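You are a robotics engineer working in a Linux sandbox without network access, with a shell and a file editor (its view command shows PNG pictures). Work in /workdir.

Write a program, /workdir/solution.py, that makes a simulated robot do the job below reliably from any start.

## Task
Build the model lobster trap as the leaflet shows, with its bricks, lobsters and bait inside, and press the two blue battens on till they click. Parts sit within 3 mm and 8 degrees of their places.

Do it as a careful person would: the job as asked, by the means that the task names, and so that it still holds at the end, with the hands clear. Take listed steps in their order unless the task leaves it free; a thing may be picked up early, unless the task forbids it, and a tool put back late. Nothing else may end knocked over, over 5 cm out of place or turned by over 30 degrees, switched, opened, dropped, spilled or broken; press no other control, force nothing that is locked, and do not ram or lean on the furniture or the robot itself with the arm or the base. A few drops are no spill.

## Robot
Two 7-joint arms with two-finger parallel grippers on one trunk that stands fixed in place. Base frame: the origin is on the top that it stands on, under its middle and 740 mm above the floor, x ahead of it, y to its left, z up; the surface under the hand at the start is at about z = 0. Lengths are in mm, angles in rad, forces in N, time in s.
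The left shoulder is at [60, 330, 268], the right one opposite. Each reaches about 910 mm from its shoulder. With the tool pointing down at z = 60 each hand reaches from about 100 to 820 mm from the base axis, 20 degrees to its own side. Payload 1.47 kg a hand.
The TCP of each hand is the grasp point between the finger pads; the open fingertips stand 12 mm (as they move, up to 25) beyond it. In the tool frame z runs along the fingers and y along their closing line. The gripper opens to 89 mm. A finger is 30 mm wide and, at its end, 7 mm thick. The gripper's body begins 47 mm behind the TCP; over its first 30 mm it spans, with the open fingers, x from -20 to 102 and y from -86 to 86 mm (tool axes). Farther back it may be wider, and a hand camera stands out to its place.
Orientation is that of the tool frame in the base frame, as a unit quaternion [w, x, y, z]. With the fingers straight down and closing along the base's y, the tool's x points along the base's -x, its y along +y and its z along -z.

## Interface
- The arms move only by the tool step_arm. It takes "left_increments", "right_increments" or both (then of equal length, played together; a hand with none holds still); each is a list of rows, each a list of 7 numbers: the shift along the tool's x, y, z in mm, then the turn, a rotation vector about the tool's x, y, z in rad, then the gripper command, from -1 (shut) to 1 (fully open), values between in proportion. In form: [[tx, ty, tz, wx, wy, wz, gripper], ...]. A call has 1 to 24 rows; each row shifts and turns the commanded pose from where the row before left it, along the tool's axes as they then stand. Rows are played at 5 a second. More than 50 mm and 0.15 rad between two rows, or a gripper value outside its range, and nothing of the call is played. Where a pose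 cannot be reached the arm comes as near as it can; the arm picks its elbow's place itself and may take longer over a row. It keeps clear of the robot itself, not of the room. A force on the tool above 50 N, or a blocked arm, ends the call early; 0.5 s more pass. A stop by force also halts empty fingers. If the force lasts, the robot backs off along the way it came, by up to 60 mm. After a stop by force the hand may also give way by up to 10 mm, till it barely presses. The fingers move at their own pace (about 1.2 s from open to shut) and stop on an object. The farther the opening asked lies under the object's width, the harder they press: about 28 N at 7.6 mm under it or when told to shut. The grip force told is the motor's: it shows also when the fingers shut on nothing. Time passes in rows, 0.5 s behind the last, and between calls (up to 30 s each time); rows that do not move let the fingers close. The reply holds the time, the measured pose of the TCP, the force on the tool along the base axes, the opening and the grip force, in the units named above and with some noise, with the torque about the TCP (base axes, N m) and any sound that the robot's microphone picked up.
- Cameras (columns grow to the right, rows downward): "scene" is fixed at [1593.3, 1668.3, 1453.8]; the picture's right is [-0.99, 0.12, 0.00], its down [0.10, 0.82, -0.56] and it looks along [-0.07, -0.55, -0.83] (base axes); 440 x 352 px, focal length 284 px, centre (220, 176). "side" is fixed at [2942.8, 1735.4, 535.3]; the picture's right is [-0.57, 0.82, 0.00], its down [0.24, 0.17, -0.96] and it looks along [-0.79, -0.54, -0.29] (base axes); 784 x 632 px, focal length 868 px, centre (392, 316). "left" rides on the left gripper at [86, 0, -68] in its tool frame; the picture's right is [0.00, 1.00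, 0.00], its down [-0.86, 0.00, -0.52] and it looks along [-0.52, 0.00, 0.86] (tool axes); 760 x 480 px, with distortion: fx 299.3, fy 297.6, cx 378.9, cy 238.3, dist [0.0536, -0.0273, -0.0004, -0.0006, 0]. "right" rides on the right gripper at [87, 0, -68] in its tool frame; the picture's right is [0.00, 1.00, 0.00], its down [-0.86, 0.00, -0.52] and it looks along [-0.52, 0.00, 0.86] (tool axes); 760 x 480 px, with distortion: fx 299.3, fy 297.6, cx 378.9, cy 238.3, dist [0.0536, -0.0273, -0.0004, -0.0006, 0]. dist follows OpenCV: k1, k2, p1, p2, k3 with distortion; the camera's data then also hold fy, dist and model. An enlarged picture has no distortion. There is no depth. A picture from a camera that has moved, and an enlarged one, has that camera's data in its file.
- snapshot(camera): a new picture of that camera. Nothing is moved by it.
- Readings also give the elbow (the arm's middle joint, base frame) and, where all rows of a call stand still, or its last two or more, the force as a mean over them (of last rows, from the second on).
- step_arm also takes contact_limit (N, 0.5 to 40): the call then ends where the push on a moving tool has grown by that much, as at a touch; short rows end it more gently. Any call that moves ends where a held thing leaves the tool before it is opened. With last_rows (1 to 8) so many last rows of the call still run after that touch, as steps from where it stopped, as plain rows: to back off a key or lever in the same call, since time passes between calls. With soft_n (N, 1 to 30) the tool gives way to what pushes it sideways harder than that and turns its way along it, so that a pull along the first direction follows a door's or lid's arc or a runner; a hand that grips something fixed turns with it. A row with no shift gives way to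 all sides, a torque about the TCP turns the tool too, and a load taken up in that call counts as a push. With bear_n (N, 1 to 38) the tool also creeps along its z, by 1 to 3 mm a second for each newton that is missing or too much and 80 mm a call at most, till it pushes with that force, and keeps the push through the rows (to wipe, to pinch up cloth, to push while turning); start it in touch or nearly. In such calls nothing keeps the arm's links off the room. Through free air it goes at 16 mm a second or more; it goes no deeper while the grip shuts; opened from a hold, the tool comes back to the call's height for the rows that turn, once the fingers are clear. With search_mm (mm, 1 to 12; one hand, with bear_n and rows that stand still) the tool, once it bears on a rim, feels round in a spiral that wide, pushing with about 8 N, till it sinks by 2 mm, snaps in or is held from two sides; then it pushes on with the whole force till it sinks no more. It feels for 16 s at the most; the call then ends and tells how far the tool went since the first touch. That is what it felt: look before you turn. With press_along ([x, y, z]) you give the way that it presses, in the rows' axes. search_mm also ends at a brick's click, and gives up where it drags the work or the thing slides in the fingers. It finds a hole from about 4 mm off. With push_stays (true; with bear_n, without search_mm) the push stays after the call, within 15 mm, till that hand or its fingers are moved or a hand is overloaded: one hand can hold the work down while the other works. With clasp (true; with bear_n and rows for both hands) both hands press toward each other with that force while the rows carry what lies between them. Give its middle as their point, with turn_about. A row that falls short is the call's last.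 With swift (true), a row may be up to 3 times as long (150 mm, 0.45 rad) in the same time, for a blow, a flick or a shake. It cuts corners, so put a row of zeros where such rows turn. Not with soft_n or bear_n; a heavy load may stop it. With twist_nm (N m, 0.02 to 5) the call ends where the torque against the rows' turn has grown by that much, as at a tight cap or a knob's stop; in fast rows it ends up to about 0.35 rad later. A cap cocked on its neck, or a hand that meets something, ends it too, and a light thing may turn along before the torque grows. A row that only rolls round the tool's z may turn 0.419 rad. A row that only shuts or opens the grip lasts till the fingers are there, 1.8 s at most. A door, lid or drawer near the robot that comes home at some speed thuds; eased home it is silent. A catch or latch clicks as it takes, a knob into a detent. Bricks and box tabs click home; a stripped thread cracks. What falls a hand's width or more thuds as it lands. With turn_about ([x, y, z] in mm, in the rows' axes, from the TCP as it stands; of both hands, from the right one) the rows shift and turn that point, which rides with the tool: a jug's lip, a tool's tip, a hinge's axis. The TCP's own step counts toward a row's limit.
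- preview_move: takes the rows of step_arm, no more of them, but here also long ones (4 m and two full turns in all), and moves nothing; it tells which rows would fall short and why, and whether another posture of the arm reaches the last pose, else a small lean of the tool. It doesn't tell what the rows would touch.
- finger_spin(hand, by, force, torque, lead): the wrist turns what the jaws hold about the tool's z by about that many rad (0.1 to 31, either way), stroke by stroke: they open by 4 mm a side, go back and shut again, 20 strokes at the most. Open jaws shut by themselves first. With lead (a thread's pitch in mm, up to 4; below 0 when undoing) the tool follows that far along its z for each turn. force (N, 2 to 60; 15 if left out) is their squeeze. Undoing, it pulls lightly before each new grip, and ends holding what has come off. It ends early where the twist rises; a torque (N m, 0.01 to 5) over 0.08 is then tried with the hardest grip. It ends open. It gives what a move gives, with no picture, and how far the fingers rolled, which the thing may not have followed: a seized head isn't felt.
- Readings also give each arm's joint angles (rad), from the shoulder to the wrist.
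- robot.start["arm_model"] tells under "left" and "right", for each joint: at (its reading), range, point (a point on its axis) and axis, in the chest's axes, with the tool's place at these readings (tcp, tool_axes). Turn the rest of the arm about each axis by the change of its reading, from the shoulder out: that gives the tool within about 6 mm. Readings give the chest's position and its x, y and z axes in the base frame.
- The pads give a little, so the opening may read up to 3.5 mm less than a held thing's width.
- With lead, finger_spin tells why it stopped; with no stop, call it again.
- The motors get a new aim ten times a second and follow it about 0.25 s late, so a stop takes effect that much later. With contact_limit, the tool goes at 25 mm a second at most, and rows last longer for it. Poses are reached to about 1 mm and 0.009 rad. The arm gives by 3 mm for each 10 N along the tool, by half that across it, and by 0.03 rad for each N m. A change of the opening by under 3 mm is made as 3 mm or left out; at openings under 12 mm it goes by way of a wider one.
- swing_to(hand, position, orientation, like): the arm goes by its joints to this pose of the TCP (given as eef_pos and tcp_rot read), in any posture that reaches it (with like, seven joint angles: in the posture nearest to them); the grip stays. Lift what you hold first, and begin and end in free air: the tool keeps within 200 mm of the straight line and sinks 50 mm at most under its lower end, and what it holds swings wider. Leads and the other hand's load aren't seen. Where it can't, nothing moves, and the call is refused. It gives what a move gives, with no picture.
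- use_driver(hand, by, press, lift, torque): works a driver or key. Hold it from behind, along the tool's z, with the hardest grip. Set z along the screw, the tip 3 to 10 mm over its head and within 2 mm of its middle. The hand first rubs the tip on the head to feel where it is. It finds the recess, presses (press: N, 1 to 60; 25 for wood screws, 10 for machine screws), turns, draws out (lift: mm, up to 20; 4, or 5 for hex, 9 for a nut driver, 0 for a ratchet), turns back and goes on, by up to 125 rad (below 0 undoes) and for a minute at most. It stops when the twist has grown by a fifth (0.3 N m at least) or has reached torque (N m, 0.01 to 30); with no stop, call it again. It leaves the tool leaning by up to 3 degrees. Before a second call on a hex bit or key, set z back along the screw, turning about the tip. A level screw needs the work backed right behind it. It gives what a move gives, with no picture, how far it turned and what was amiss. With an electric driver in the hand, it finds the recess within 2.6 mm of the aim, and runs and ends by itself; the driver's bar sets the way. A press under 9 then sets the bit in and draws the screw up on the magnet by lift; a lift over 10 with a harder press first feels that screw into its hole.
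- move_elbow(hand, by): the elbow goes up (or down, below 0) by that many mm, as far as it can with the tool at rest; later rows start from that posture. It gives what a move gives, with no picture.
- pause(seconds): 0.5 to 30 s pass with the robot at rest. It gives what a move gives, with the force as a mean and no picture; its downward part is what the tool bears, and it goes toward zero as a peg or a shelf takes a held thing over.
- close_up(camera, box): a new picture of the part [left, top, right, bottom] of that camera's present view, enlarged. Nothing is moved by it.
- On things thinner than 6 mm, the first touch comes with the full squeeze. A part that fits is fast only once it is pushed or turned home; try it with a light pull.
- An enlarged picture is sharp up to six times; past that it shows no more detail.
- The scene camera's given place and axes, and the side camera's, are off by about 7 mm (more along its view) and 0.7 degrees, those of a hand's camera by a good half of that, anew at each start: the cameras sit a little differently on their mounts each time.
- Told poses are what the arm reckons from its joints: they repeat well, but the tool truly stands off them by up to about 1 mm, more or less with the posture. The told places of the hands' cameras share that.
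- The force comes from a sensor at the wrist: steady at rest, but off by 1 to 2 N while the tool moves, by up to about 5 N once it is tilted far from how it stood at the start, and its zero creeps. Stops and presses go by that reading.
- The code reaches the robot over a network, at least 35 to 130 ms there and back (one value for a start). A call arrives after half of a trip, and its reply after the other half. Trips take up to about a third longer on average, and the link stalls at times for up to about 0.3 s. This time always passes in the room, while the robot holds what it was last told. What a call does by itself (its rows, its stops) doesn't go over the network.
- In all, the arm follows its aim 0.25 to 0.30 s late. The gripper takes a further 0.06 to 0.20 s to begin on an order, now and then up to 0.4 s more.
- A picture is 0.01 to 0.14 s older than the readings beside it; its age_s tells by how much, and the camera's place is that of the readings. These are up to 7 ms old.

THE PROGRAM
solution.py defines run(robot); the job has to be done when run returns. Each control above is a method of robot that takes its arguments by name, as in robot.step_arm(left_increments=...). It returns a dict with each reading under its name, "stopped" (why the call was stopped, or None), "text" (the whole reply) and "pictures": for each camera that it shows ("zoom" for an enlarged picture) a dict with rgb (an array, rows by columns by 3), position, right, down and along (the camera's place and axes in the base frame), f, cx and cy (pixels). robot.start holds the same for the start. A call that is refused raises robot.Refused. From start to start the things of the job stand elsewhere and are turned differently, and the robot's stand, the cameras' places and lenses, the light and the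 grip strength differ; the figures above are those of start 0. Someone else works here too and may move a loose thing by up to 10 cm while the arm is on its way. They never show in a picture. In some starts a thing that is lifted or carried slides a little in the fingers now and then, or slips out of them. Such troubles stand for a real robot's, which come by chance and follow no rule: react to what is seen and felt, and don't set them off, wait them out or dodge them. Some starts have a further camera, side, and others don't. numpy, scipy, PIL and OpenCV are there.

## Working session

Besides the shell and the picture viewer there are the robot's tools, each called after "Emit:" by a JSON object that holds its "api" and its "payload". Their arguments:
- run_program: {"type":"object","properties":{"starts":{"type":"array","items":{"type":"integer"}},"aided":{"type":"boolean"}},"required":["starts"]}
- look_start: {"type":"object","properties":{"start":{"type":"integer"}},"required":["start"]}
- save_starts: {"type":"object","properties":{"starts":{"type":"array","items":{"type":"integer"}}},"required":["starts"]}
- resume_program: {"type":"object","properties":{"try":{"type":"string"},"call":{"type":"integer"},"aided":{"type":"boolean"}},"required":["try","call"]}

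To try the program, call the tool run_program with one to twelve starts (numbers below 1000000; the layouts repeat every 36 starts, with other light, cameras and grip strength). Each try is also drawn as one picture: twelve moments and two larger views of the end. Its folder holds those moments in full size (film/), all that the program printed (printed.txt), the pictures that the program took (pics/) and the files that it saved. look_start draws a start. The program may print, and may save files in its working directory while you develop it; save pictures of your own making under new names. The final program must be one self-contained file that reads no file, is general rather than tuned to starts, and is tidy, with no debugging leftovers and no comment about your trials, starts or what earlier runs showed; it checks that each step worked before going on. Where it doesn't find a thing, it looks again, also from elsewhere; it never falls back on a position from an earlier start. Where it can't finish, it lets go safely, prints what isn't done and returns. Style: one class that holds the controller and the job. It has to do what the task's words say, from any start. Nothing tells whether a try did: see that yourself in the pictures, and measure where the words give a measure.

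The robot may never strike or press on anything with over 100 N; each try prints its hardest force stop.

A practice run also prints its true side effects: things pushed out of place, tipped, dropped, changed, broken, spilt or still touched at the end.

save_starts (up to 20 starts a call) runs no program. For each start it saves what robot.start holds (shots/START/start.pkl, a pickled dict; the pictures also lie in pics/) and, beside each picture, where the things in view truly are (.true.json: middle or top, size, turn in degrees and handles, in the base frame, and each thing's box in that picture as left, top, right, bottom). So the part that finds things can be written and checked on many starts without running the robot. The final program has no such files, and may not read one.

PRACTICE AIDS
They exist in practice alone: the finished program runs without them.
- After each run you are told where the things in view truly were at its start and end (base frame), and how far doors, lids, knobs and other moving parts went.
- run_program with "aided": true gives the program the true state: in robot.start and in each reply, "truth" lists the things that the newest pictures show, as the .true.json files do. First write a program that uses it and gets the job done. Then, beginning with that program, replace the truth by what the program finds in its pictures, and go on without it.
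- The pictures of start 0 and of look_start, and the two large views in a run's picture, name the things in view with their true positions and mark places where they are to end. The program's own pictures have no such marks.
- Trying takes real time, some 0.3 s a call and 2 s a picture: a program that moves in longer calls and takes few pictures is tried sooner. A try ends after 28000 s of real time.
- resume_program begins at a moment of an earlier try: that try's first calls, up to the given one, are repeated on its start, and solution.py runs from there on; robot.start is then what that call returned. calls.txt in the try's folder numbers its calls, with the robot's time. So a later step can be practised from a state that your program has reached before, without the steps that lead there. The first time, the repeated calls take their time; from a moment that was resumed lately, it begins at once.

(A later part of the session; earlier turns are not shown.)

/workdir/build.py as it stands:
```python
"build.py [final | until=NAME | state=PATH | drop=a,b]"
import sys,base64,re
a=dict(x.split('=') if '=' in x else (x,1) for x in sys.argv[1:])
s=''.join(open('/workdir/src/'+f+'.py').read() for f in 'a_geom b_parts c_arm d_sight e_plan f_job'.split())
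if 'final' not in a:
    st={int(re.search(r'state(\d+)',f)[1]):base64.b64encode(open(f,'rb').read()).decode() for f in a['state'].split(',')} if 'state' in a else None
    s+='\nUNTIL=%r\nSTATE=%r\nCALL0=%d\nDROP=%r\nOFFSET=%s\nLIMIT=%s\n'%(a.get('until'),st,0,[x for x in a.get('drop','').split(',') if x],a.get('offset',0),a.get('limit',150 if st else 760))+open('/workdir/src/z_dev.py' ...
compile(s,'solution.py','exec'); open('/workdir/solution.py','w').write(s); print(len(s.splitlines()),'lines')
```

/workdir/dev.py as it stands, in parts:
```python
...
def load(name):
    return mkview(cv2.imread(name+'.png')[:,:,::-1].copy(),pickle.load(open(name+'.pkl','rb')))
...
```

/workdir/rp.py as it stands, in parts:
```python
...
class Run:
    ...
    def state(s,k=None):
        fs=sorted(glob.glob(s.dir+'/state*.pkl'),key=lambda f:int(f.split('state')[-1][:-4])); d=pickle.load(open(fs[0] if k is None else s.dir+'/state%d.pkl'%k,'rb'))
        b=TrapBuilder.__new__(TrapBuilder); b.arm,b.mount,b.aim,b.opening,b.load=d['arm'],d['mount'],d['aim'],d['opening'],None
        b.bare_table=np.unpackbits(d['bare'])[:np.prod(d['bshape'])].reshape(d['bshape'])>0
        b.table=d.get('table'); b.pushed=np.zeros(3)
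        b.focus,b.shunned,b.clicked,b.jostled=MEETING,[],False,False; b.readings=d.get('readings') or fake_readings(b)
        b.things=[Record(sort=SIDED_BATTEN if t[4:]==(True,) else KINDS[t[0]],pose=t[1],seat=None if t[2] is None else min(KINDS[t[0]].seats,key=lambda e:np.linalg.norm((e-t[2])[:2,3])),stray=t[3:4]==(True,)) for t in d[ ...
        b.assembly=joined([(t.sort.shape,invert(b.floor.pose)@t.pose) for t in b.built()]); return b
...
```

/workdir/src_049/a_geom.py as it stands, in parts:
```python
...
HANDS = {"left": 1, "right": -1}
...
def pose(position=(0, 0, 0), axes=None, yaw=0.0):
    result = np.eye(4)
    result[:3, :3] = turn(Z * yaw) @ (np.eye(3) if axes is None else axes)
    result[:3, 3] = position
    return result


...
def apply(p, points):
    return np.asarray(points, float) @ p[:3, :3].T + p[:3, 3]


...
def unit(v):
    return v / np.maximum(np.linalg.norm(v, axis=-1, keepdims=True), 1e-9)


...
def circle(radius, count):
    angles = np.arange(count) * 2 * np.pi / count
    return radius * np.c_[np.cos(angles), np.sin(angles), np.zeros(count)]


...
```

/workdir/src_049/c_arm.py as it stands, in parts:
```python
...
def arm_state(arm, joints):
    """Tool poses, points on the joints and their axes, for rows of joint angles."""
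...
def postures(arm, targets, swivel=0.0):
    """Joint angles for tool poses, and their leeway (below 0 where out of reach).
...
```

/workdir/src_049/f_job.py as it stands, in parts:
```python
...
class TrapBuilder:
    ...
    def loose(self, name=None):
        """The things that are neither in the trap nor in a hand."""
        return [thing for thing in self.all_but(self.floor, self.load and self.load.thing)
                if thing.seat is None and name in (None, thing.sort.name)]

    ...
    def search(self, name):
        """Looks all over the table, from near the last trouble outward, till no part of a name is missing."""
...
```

```bash
cd /workdir && sed -n '/^def arm_of/,$p' src/c_arm.py; ls -t t*.py | head -20; grep -l leant t*.py
```

```text
def arm_of(model, chest):
    """An arm's joints in the base frame, at the readings of its model."""
    return Record(at=np.array(model["at"]), range=np.array(model["range"]), points=apply(chest, model["point"]),
                  axes=unit(np.array(model["axis"]) @ chest[:3, :3].T),
                  tool=chest @ pose(model["tcp"], upright(np.transpose(model["tool_axes"]))))


def arm_state(arm, joints):
    """Tool poses, points on the joints and their axes, for rows of joint angles."""
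    moved = np.tile(np.eye(4), (len(joints), 1, 1))
    steps = Rotation.from_rotvec(((joints - arm.at)[..., None] * arm.axes).reshape(-1, 3)).as_matrix()
    steps = steps.reshape(-1, 7, 3, 3)
    points, axes = np.zeros((2, len(joints), 7, 3))
    for k in range(7):
        points[:, k] = moved[:, :3, :3] @ arm.points[k] + moved[:, :3, 3]
        axes[:, k] = moved[:, :3, :3] @ arm.axes[k]
        moved[:, :3, :3] = moved[:, :3, :3] @ steps[:, k]
        moved[:, :3, 3] = points[:, k] - moved[:, :3, :3] @ arm.points[k]
    return moved @ arm.tool, points, axes


def leeway(arm, joints):
    """How far (rad) rows of joint angles are from the stops and from a stretched elbow."""
    low, high = arm.range.T
    return np.min([(joints - low).min(-1), (high - joints).min(-1), joints[..., 3] - 0.5], axis=0)


def postures(arm, targets, swivel=0.0):
    """Joint angles for tool poses, and their leeway (below 0 where out of reach).
    The elbow is on top, or swivelled outward by a roll of the upper arm."""
    offset = targets[:, :3, 3] - 150 * targets[:, :3, 2] - arm.points[1]
    joints = np.tile([0, 0.2, swivel, 1.7, 0, 1.3, 0], (len(targets), 1))
    joints[:, 0] = np.arctan2(offset[:, 1], offset[:, 0]) * arm.axes[0, 2]
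    free = [0, 1, 3, 4, 5]
    for _ in range(16):
        tools, points, axes = arm_state(arm, joints)
        along = tools[:, None, :3, 2]
        miss = np.c_[(targets - tools)[:, :3, 3] / 300, (targets - tools)[:, :3, 2]]
        slope = np.dstack([np.cross(axes, tools[:, None, :3, 3] - points) / 300, np.cross(axes, along)])[:, free]
        step = np.linalg.solve(slope @ slope.transpose(0, 2, 1) + 2e-3 * np.eye(5), slope @ miss[..., None])[..., 0]
        joints[:, free] += step / np.maximum(1, np.abs(step).max(1, keepdims=True) / 0.35)
    tools, _, axes = arm_state(arm, joints)
    joints[:, 6] = np.arctan2((np.cross(tools[:, :3, 0], targets[:, :3, 0]) * axes[:, 6]).sum(1),
                              (tools[:, :3, 0] * targets[:, :3, 0]).sum(1))
    return joints, np.where(np.abs(miss).max(1) < 0.005, leeway(arm, joints), -1)


def follow(arm, joints, path):
    """The joint angles along a path when the joints move as little as they can; None if the arm can't follow."""
    result = []
    for target in path:
        for _ in range(8):
            (tool,), (points,), (axes,) = arm_state(arm, joints[None])
            miss = np.r_[(target - tool)[:3, 3] / 300, turn_vector(target[:3, :3] @ tool[:3, :3].T)]
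            slope = np.c_[np.cross(axes, tool[:3, 3] - points) / 300, axes]
            joints = joints + slope @ np.linalg.solve(slope.T @ slope + 2e-4 * np.eye(6), miss)
            if np.abs(miss).max() < 0.01:
                break
        else:
            return None
        result.append(joints)
    return np.array(result)


HAND_BALLS = np.array([(0, 0, -165, 55), (0, 0, -105, 62), (0, 45, -62, 45), (0, -45, -62, 45), (87, 0, -80, 26),
                       (55, 0, -105, 20), (0, 28, -10, 38), (0, -28, -10, 38)], float)
COLUMN_BALLS = np.array([(60, 330 * side, z, 60) for side in SIDES for z in range(20, 290, 40)], float)


def moved_balls(tools, balls):
    """Balls (x, y, z, radius) that ride with a tool, for rows of its poses."""
    return np.array([np.c_[apply(tool, balls[:, :3]), balls[:, 3]] for tool in tools])


def link_balls(arm, joints):
    """Balls that cover the links from the shoulder to the wrist, for rows of joint angles.
    The shoulder, the upper arm and the forearm each have a part that bulges toward the other arm."""
    _, points, axes = arm_state(arm, joints)
    shoulder, upper, elbow, wrist, flange = (points[:, k] for k in (1, 2, 3, 4, 6))
    lower = wrist + 0.8 * axes[:, 4] * ((elbow - wrist) * axes[:, 4]).sum(1, keepdims=True)
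    inward, up, back = -np.sign(arm.points[0, 1]) * axes, unit(upper - shoulder), unit(lower - wrist)
    bulge, cuff = shoulder + 48 * inward[:, 1] + 16 * np.cross(axes[:, 1], up), wrist + 50 * inward[:, 5]
    links = ((shoulder, shoulder + 58 * inward[:, 1], 1, 56), (bulge + 15 * up, bulge + 110 * up, 3, 48),
             (shoulder, upper, 5, 64), (upper, elbow, 1, 72), (elbow, lower, 2, 65), (lower, wrist, 5, 62),
             (cuff + 140 * back, cuff, 2, 48), (wrist, flange, 2, 58))
    return np.stack([np.c_[a + (b - a) * (n + 1) / count, np.full(len(a), radius)]
                     for a, b, count, radius in links for n in range(count)], 1)


def ball_gap(first, second):
    """The least distance between each row of balls and one set of balls."""
    apart = np.linalg.norm(first[..., None, :3] - second[:, :3], axis=-1)
    return (apart - first[..., None, 3] - second[:, 3]).min((-1, -2))


def link_gap(arm, joints, tall):
    """How far the links keep off some tall balls, for rows of joint angles."""
    return ball_gap(link_balls(arm, joints)[:, 1:10], tall)


def wrist_room(arm, joints, ground):
    """How far the wrist stays above a height map, for rows of joint angles."""
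    underside = np.vstack([circle(np.sin(angle), 12) - Z * np.cos(angle) for angle in (0.25, 0.7, 1.3)])
    balls = link_balls(arm, joints)[:, -5:, None]
    return headroom(ground, balls[..., :3] + balls[..., 3:] * underside).min(1)


def clear_postures(arm, targets, tall):
    """Postures with the elbow swivelled where that keeps the links off the tall balls, their leeway, and that gap."""
    joints, room = postures(arm, targets)
    gap = link_gap(arm, joints, tall)
    for swivel in (0.75, -0.5):
        tight = np.flatnonzero((gap < 15) & (room > 0))
        if len(tight):
            swivelled, slack = postures(arm, targets[tight], swivel)
            wider = link_gap(arm, swivelled, tall)
            better = (wider > gap[tight] + 4) & (slack > 0.12)
            for old, new in ((joints, swivelled), (room, slack), (gap, wider)):
                old[tight[better]] = new[better]
    return joints, room, gap


def sag(arm, joints):
    """How far the elbow is below its highest place for the same tool pose."""
    tools, points, _ = arm_state(arm, joints[None])
    return arm_state(arm, postures(arm, tools)[0])[1][0, 3, 2] - points[0, 3, 2]


def cuts_in(arm, path):
    """Whether a path passes close by the arm's own shoulder, and closer than its ends lie."""
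    out = np.linalg.norm((np.array(path)[:, :3, 3] - arm.points[0])[:, :2], axis=1)
    return out.min() < min(190, out[0] - 10, out[-1] - 10)


def drawn_in(arm, tool, radius):
    """A tool pose, brought level toward the shoulder till it is within a radius of it."""
    out = (tool[:3, 3] - arm.points[0]) * (1, 1, 0)
    return shifted(tool, -unit(out) * max(np.linalg.norm(out) - radius, 0))


def glide(start, end, step, winding=0):
    """Poses from start to end in even rows; winding adds whole turns to the roll about the tool's z."""
    axis = np.cross(start[:3, 2], end[:3, 2])
    tilt = unit(axis) * np.arctan2(np.linalg.norm(axis), start[:3, 2] @ end[:3, 2])
    rest = (turn(tilt) @ start[:3, :3]).T @ end[:3, :3]
    roll = np.arctan2(rest[1, 0], rest[0, 0]) + 2 * np.pi * winding
    way = end[:3, 3] - start[:3, 3]
    count = int(np.ceil(max(np.linalg.norm(way) / step, np.hypot(np.linalg.norm(tilt), roll) / 0.14, 1)))
    return [pose(start[:3, 3] + way * t, turn(tilt * t) @ start[:3, :3] @ turn(Z * roll * t))
            for t in np.arange(1, count + 1) / count]


def looking(point, distance, heading, elevation, raised=0.0):
    """The tool pose whose camera sees a point from that way, while it looks more steeply by the angle raised."""
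    def ray(slope):
        return np.array([np.cos(heading) * np.cos(slope), np.sin(heading) * np.cos(slope), -np.sin(slope)])

    along, right = ray(elevation + raised), np.array([-np.sin(heading), np.cos(heading), 0])
    return pose(point - distance * ray(elevation), np.c_[right, np.cross(along, right), along]) @ invert(CAMERA)
t75.py
t74.py
t73.py
t72.py
t71.py
t70.py
t69.py
t68.py
t67.py
t39.py
t_fetch.py
t66.py
t65.py
t64.py
t63.py
t62.py
t_all.py
t61.py
t60.py
t59.py
t30.py
t53.py
t72.py
```

```bash
cd /workdir && cat t72.py; cat > t76.py <<'E'
from rp import *
for name in ('050_start387','049_start375','043_start320','044_start330','044_start325'):
    R=Run(name); b=R.state(); L=b.loose('leaflet')[0]
    print(name,'leaflet',L.pose[:3,3],np.degrees(np.arctan2(L.pose[1,0],L.pose[0,0])).round(1),'top corners',apply(L.pose,np.array([(-152,-210,270),(-152,210,270.)])).round())
print(b.arm['right'].points, b.arm['right'].axes, b.arm['right'].at, b.arm['right'].range)
E
python t76.py; grep -h leant runs/04[1-9]*/log.txt runs/05*/log.txt | cut -c1-200 | sed 's/ e \[[^]]*\] F \[[^]]*\]//'
```

```text
from rp import *
import re
# lean events with a picture taken right after: tool pose from the picture's blockers
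for run,call in (('045_start339',124),('045_start340',352),('036_start275',348),('039_start275',414),('043_start316',440),('044_start325',171),('044_start325',174),('039_start309',95),('036_start284',182),('043_start315',238)):
    R=Run(run); b=R.state()
    l=next(l for l in open(R.dir+'/log.txt') if l.startswith('%d '%call) and 'leant' in l)
    hand='left' if 'the left' in l else 'right'; p=np.array(re.search(r'\[([^\]]*)\]',l)[1].split(),float); q3=float(re.search(r'q3 (\S+)',l)[1])
    tools=[m.blockers[list(HANDS).index(hand)][1] for m in R.meta.values()]; t=min(tools,key=lambda t:np.linalg.norm(t[:3,3]-p)).copy(); d=np.linalg.norm(t[:3,3]-p); t[:3,3]=p
    j=postures(b.arm[hand],t[None],q3)[0]; B=link_balls(b.arm[hand],j)[0]; T=b.tall()
    sheet=b.loose('leaflet')[0]; S=apply(sheet.pose,sheet.sort.shape.edges[:,:3]); D=np.linalg.norm(B[:,None,:3]-S,axis=2)-B[:,3:]
    _,pts,ax=arm_state(b.arm[hand],j); k=D[:10].min(0).argmin(); up=unit(pts[0,2]-pts[0,1]); inw=-np.sign(b.arm[hand].points[0,1])*ax[0,1]; rel=S[k]-pts[0,1]
    print(run,call,hand,'d %.0f'%d,j[0],'\n   gaps',D.min(1)[:11].round(),'pt',S[k].round(),'in shoulder frame (inward,up,cross)',np.array([rel@inw,rel@up,rel@np.cross(ax[0,1],up)]).round(),'leaflet',sheet.pose[:2,3].round(),sheet.pose[:2,0])
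050_start387 leaflet [294.83 -37.6    3.03] -0.1 top corners [[ 141. -248.  272.]
 [ 141.  172.  272.]]
049_start375 leaflet [274.98 -28.84   3.33] -2.6 top corners [[ 113. -232.  273.]
 [ 132.  188.  273.]]
043_start320 leaflet [306.13 -28.1    1.79] -8.2 top corners [[ 124. -214.  270.]
 [ 184.  201.  271.]]
044_start330 leaflet [327.28 140.76   1.72] -2.1 top corners [[165. -63. 271.]
 [181. 357. 270.]]
044_start325 leaflet [269.19  13.89   1.59] -4.0 top corners [[ 101. -185.  270.]
 [ 130.  234.  271.]]
[[  60.1 -330.   267.9]
 [  60.1 -330.   267.9]
 [  67.9 -325.5  560.8]
 [ 111.  -295.6  559.2]
 [ 397.4  -97.2  514.8]
 [ 397.4  -97.2  514.8]
 [ 459.8  -53.9  417.8]] [[ 0.    0.    1.  ]
 [-0.5   0.86  0.  ]
 [ 0.03  0.02  1.  ]
 [-0.57  0.82  0.  ]
 [ 0.77  0.54 -0.34]
 [-0.57  0.82 -0.  ]
 [-0.   -0.   -1.  ]] [ 0.53  0.03  0.08  1.89 -0.    1.22 -2.53] [[-3.05  3.05]
 [-2.02  2.06]
 [-3.05  3.05]
 [-0.05  3.16]
 [-3.05  3.05]
 [-1.66  3.11]
 [-3.05  3.05]]
156 426 18 112     > step r 19  [ 460.2 -505.   182.7] g 18.9 q3 -0.69 q7 -2.71 L41 the right upper arm leant on something, up to 4 N
238 617 122 1024     > step r 24  [ 450.8 -554.9  165.4] g 18.0 q3 -0.43 q7 -2.37 L25 the right upper arm leant on something, up to 9 N
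440 1052 207 1677      > step r 18  [ 163.7 -510.8  213.8] g 88.8 q3 0.48 q7 1.13 L24 the right upper arm leant on something, up to 5 N
433 970 148 1522     > step r 10  [650.6  36.  322.9] g 88.5 q3 0.76 q7 -0.02 L4 right hand out of reach, approached as far as the arm can: row 8 (row 8: the arm 
434 972 148 1525      > swin r 0  [ 425.7 -103.5  322.6] g 88.5 q3 0.73 q7 -0.42 L49 the right upper arm leant on something, up to 24 N
167 389 84 766     > swin l 0  [630.5 332.1 342.3] g 34.3 q3 0.69 q7 1.65 L32 the left upper arm leant on something, up to 4 N
171 401 84 780    > step l 21 8 [689.2 331.4  51.1] g 34.3 q3 0.55 q7 1.77 L25 the left upper arm leant on something, up to 7 N
174 404 84 784    > step l 4 8 [690.2 332.4  32.9] g 34.3 q3 0.53 q7 1.77 L24 the left upper arm leant on something, up to 6 N
144 358 80 715   > step l 20 8 [477.4 644.1 114.7] g 30.7 q3 -0.17 q7 -1.81 L-5 the left upper arm leant on something, up to 14 N
145 360 80 718   > step l 9  [477.4 643.9 171. ] g 30.7 q3 -0.16 q7 -1.81 L-4 the left upper arm leant on something, up to 15 N
124 295 79 709     > step r 8  [ 493.8 -148.9  164.6] g 88.7 q3 0.59 q7 2.12 L28 the right upper arm leant on something, up to 7 N
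352 696 110 1347    > step r 4  [ 640.6 -350.8  163. ] g 28.3 q3 0.50 q7 -1.37 L27 the right upper arm leant on something, up to 5 N
124 299 75 673     > step r 8  [ 492.9 -148.7  165.7] g 88.9 q3 0.58 q7 2.11 L27 the right upper arm leant on something, up to 6 N
330 655 105 1307     > swin r 0  [ 630.3 -324.3  355.3] g 28.5 q3 0.71 q7 -1.43 L21 the right upper arm leant on something, up to 11 N
334 666 105 1320    > step r 20 8 [ 634.8 -323.8   66.8] g 28.5 q3 0.59 q7 -1.31 L19 the right upper arm leant on something, up to 8 N
337 668 105 1324    > step r 3 8 [ 634.8 -323.9   52.4] g 28.5 q3 0.58 q7 -1.29 L19 the right upper arm leant on something, up to 4 N
```

View /workdir/runs/050_start387/film.png

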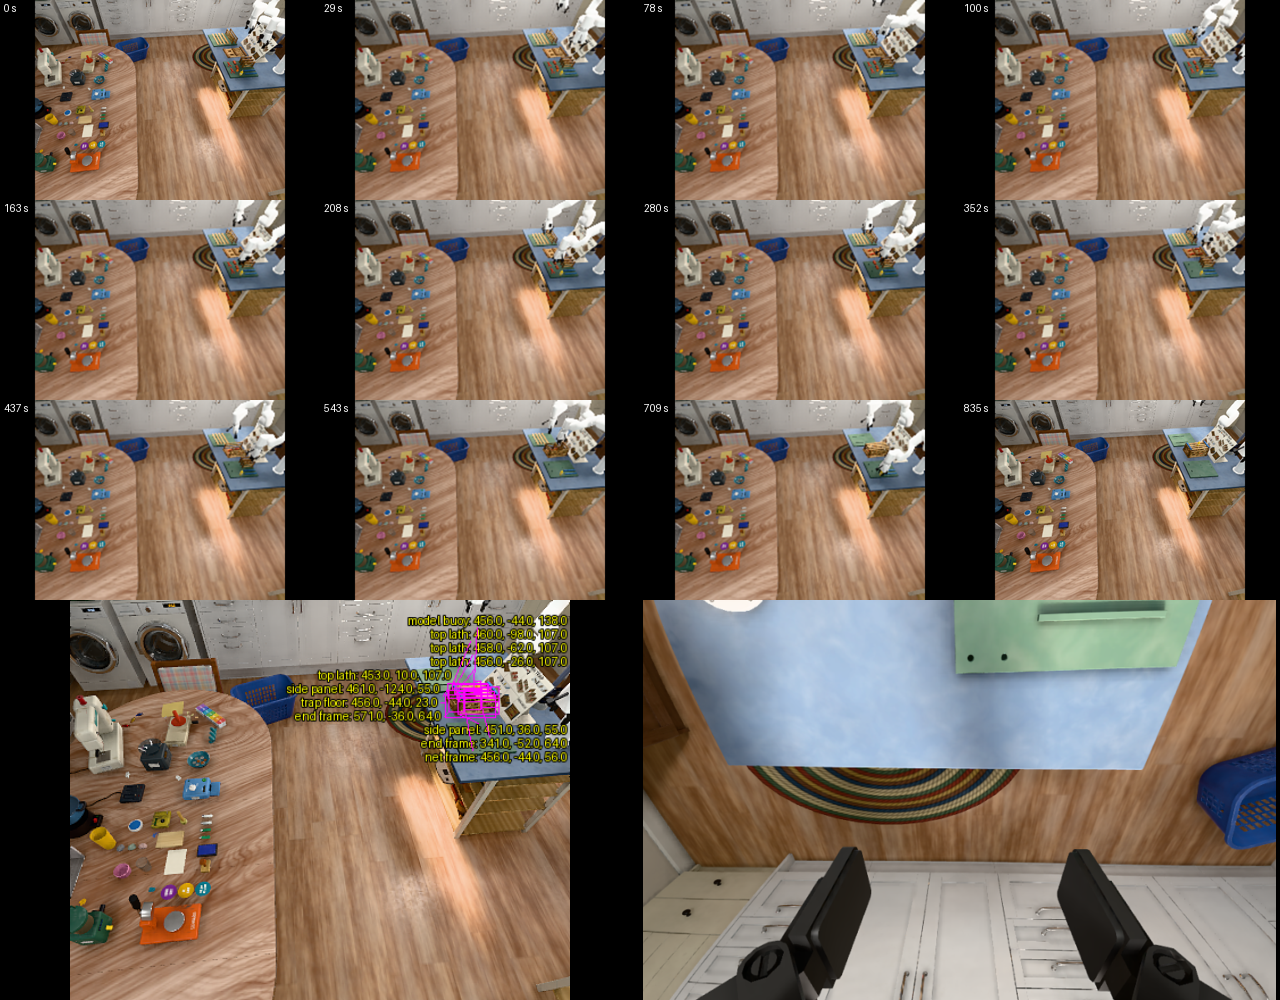

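```bash
cd /workdir && cat > t77.py <<'E'
"leaflet's top corner in the upper arm's frame, for every logged end pose whose tool pose is known from a picture"
from rp import *
import re,os
rows=[]
for run in sorted(os.listdir('runs')):
    if run<'036' or not os.path.exists('runs/%s/fits.pkl'%run): continue
    try: R=Run(run); b=R.state(); sheet=b.loose('leaflet')[0]
    except Exception: continue
    C=apply(sheet.pose,np.array([(-153,-210,270),(-153,210,270.)]))
    for hi,hand in enumerate(HANDS):
        arm=b.arm[hand]; c=C[np.linalg.norm(C-arm.points[0],axis=1).argmin()]; dist=np.linalg.norm(c-arm.points[0])
        if dist>135: continue
        tools=np.array([m.blockers[hi][1] for m in R.meta.values()])
        for l in open(R.dir+'/log.txt'):
            m=re.search(r'> (\w+) %s \d+ \S* ?\[([^\]]*)\].* q3 (\S+)'%hand[0],l)
            if not m: continue
            p=np.array(m[2].split(),float); d=np.linalg.norm((tools[:,:3,3]-p)*(1,1,.05),axis=1)
            if d.min()>10: continue
            t=tools[d.argmin()].copy(); t[:3,3]=p
            j,room=postures(arm,t[None],float(m[3]))
            if room[0]<=-1: continue
            _,pts,ax=arm_state(arm,j); up=unit(pts[0,2]-pts[0,1]); inw=-np.sign(arm.points[0,1])*ax[0,1]; rel=c-pts[0,1]
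            f=re.search(r'up to (\d+) N',l) if 'leant' in l else None
            rows.append((run,int(l.split()[0]),hand,dist,rel@inw,rel@up,rel@np.cross(ax[0,1],up),int(f[1]) if f else 0,*j[0,:3]))
pickle.dump(rows,open('/tmp/lean.pkl','wb'))
im=np.full((900,1000,3),255,np.uint8)
for r in sorted(rows,key=lambda r:r[7]):
    x,y=r[4],np.hypot(r[5],r[6]); cv2.circle(im,(int(100+x*6),int(880-y*6)),5 if r[7] else 1,(0,0,255) if r[7] else (90,90,90),-1)
    if r[7]: print(r[:3],np.array(r[3:]))
for v in range(0,141,20): cv2.putText(im,str(v),(100+v*6,895),0,.4,(0,0,0)); cv2.putText(im,str(v),(60,880-v*6),0,.4,(0,0,0))
cv2.circle(im,(100+58*6,880),56*6,(255,0,0),1); cv2.imwrite('v/a.png',im); print(len(rows))
E
python t77.py
```

```text
('050_start387', 337, 'right') [114.45 109.9   22.39  22.8    4.    -0.49   0.66   0.58]
('043_start316', 440, 'right') [131.12 101.4   76.63 -32.19   5.    -1.49  -1.15   0.48]
('045_start340', 352, 'right') [120.05 116.16  16.13  25.64   5.    -0.45   0.48   0.5 ]
('044_start325', 174, 'left') [118.47 115.43  21.9   15.21   6.    -0.4    0.86   0.53]
('049_start375', 124, 'right') [111.45 108.26   3.18  26.3    6.    -0.25  -0.07   0.58]
('039_start309', 95, 'right') [102.24  92.92   7.72  41.96   7.    -0.16   0.13   0.04]
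('044_start325', 171, 'left') [118.47 115.73  20.42  14.96   7.    -0.41   0.83   0.55]
('045_start339', 124, 'right') [111.03 108.52   1.01  23.43   7.    -0.26  -0.06   0.59]
('050_start387', 334, 'right') [114.45 110.08  21.41  22.88   8.    -0.49   0.63   0.59]
('043_start315', 238, 'right') [112.15  90.08   3.09  66.73   9.    -0.09   0.01  -0.43]
('043_start320', 433, 'right') [131.72  82.76  86.64  54.71  25.     0.4    0.98   0.76]
10653
```

View /workdir/v/a.png

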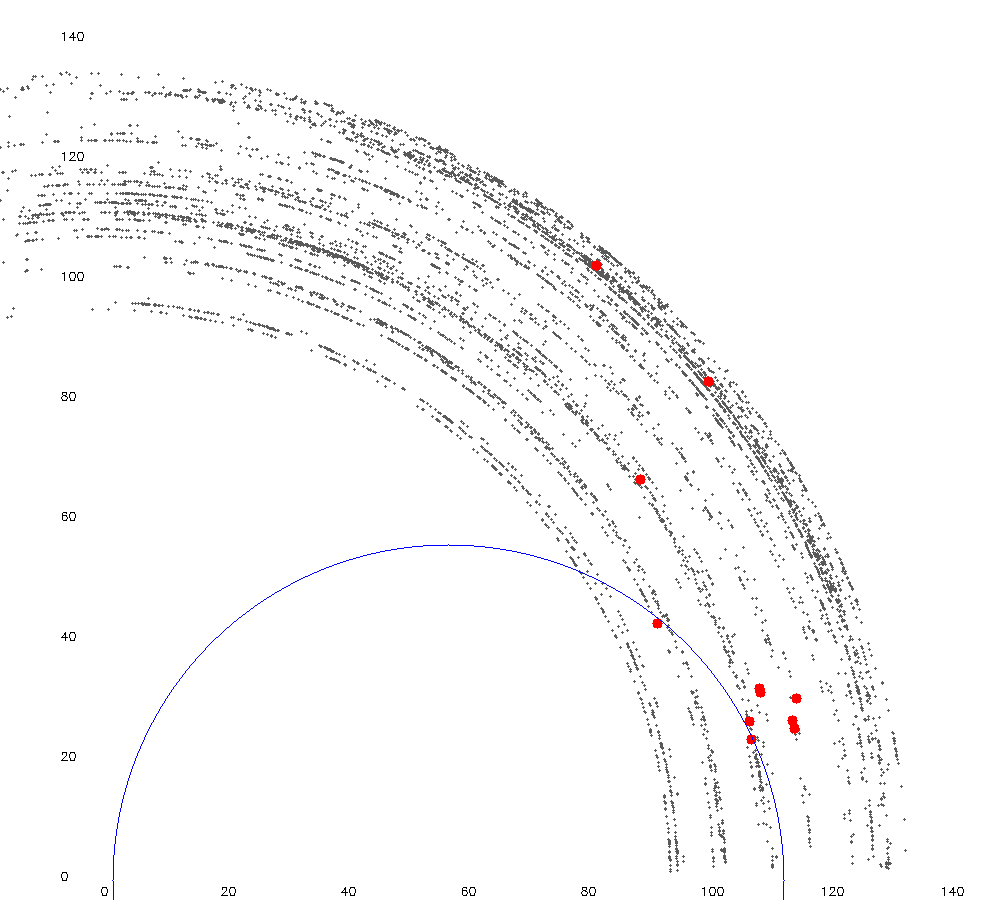

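```bash
cd /workdir && cat > t78.py <<'E'
import pickle,numpy as np,cv2
rows=pickle.load(open('/tmp/lean.pkl','rb'))
ims=[]
for lo,hi in ((0,100),(100,108),(108,116),(116,123)):
    im=np.full((480,640,3),255,np.uint8)
    for r in sorted(rows,key=lambda r:r[7]):
        if lo<=r[3]<hi and r[4]>40: cv2.circle(im,(int(320+r[6]*3),int(280-r[5]*3)),5 if r[7] else 1,(0,0,255) if r[7] else (90,90,90) if r[2]=='right' else (0,160,0),-1)
    cv2.line(im,(320,0),(320,480),(255,200,200)); cv2.line(im,(0,280),(640,280),(255,200,200)); cv2.circle(im,(320,280),150,(255,200,200))
    cv2.putText(im,'%d-%d %s'%(lo,hi,sorted({int(r[0].split('start')[1])%36 for r in rows if lo<=r[3]<hi})),(5,20),0,.5,(0,0,0)); ims.append(im)
cv2.imwrite('v/a.png',np.vstack([np.hstack(ims[:2]),np.hstack(ims[2:])]))
d={}
for r in rows: d.setdefault((int(r[0].split('start')[1])%36,r[2][0]),{})[r[0]]=round(r[3])
for k in sorted(d):
    if min(d[k].values())<121: print(k,list(d[k].values()))
E
python t78.py
```

```text
(1, 'l') [118]
(2, 'r') [97]
(3, 'r') [118, 119]
(15, 'r') [111, 111, 111, 111]
(16, 'r') [120, 121]
(17, 'l') [95, 96, 96]
(18, 'r') [110, 109]
(20, 'l') [108, 107]
(21, 'r') [104, 104, 102, 104, 104]
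(22, 'l') [111, 111, 111, 110]
(25, 'r') [117, 113, 116, 115]
(27, 'r') [112, 113, 114]
```

View /workdir/v/a.png

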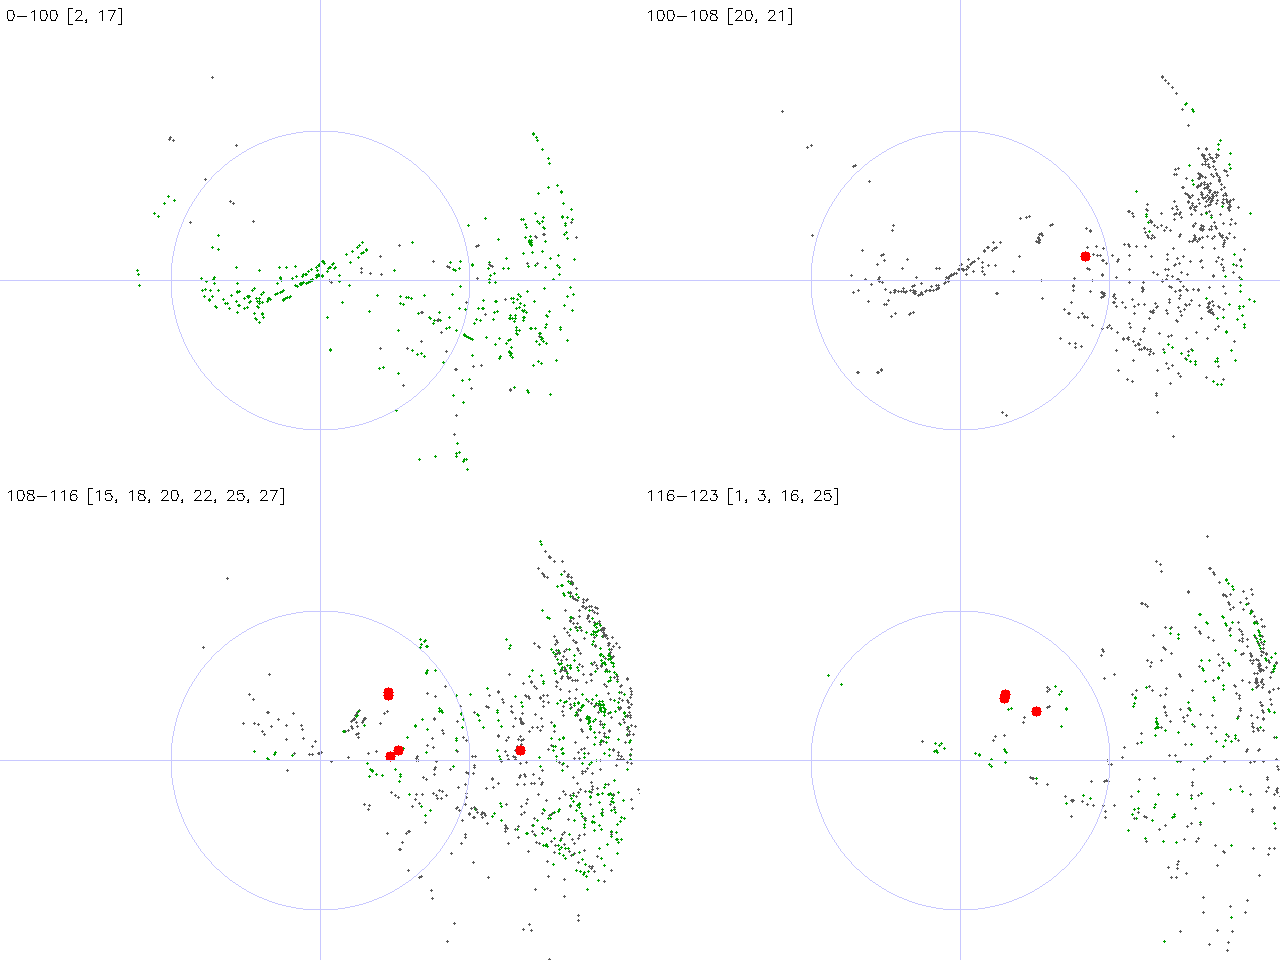

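```bash
cd /workdir && python build.py final && cp solution.py final_051.py && python -m pyflakes solution.py 2>&1 | head; awk 'length>120' solution.py | wc -l; grep -n -E "truth|open\(|pickle|start [0-9]" solution.py | head; grep -n "^class \|^def run" solution.py
```

```text
2636 lines
python3.13: No module named pyflakes
0
1485:class Setback(Exception):
1489:class NoWay(Setback):
1493:class DeadEnd(Exception):
1528:class TrapBuilder:
2635:def run(robot):
```

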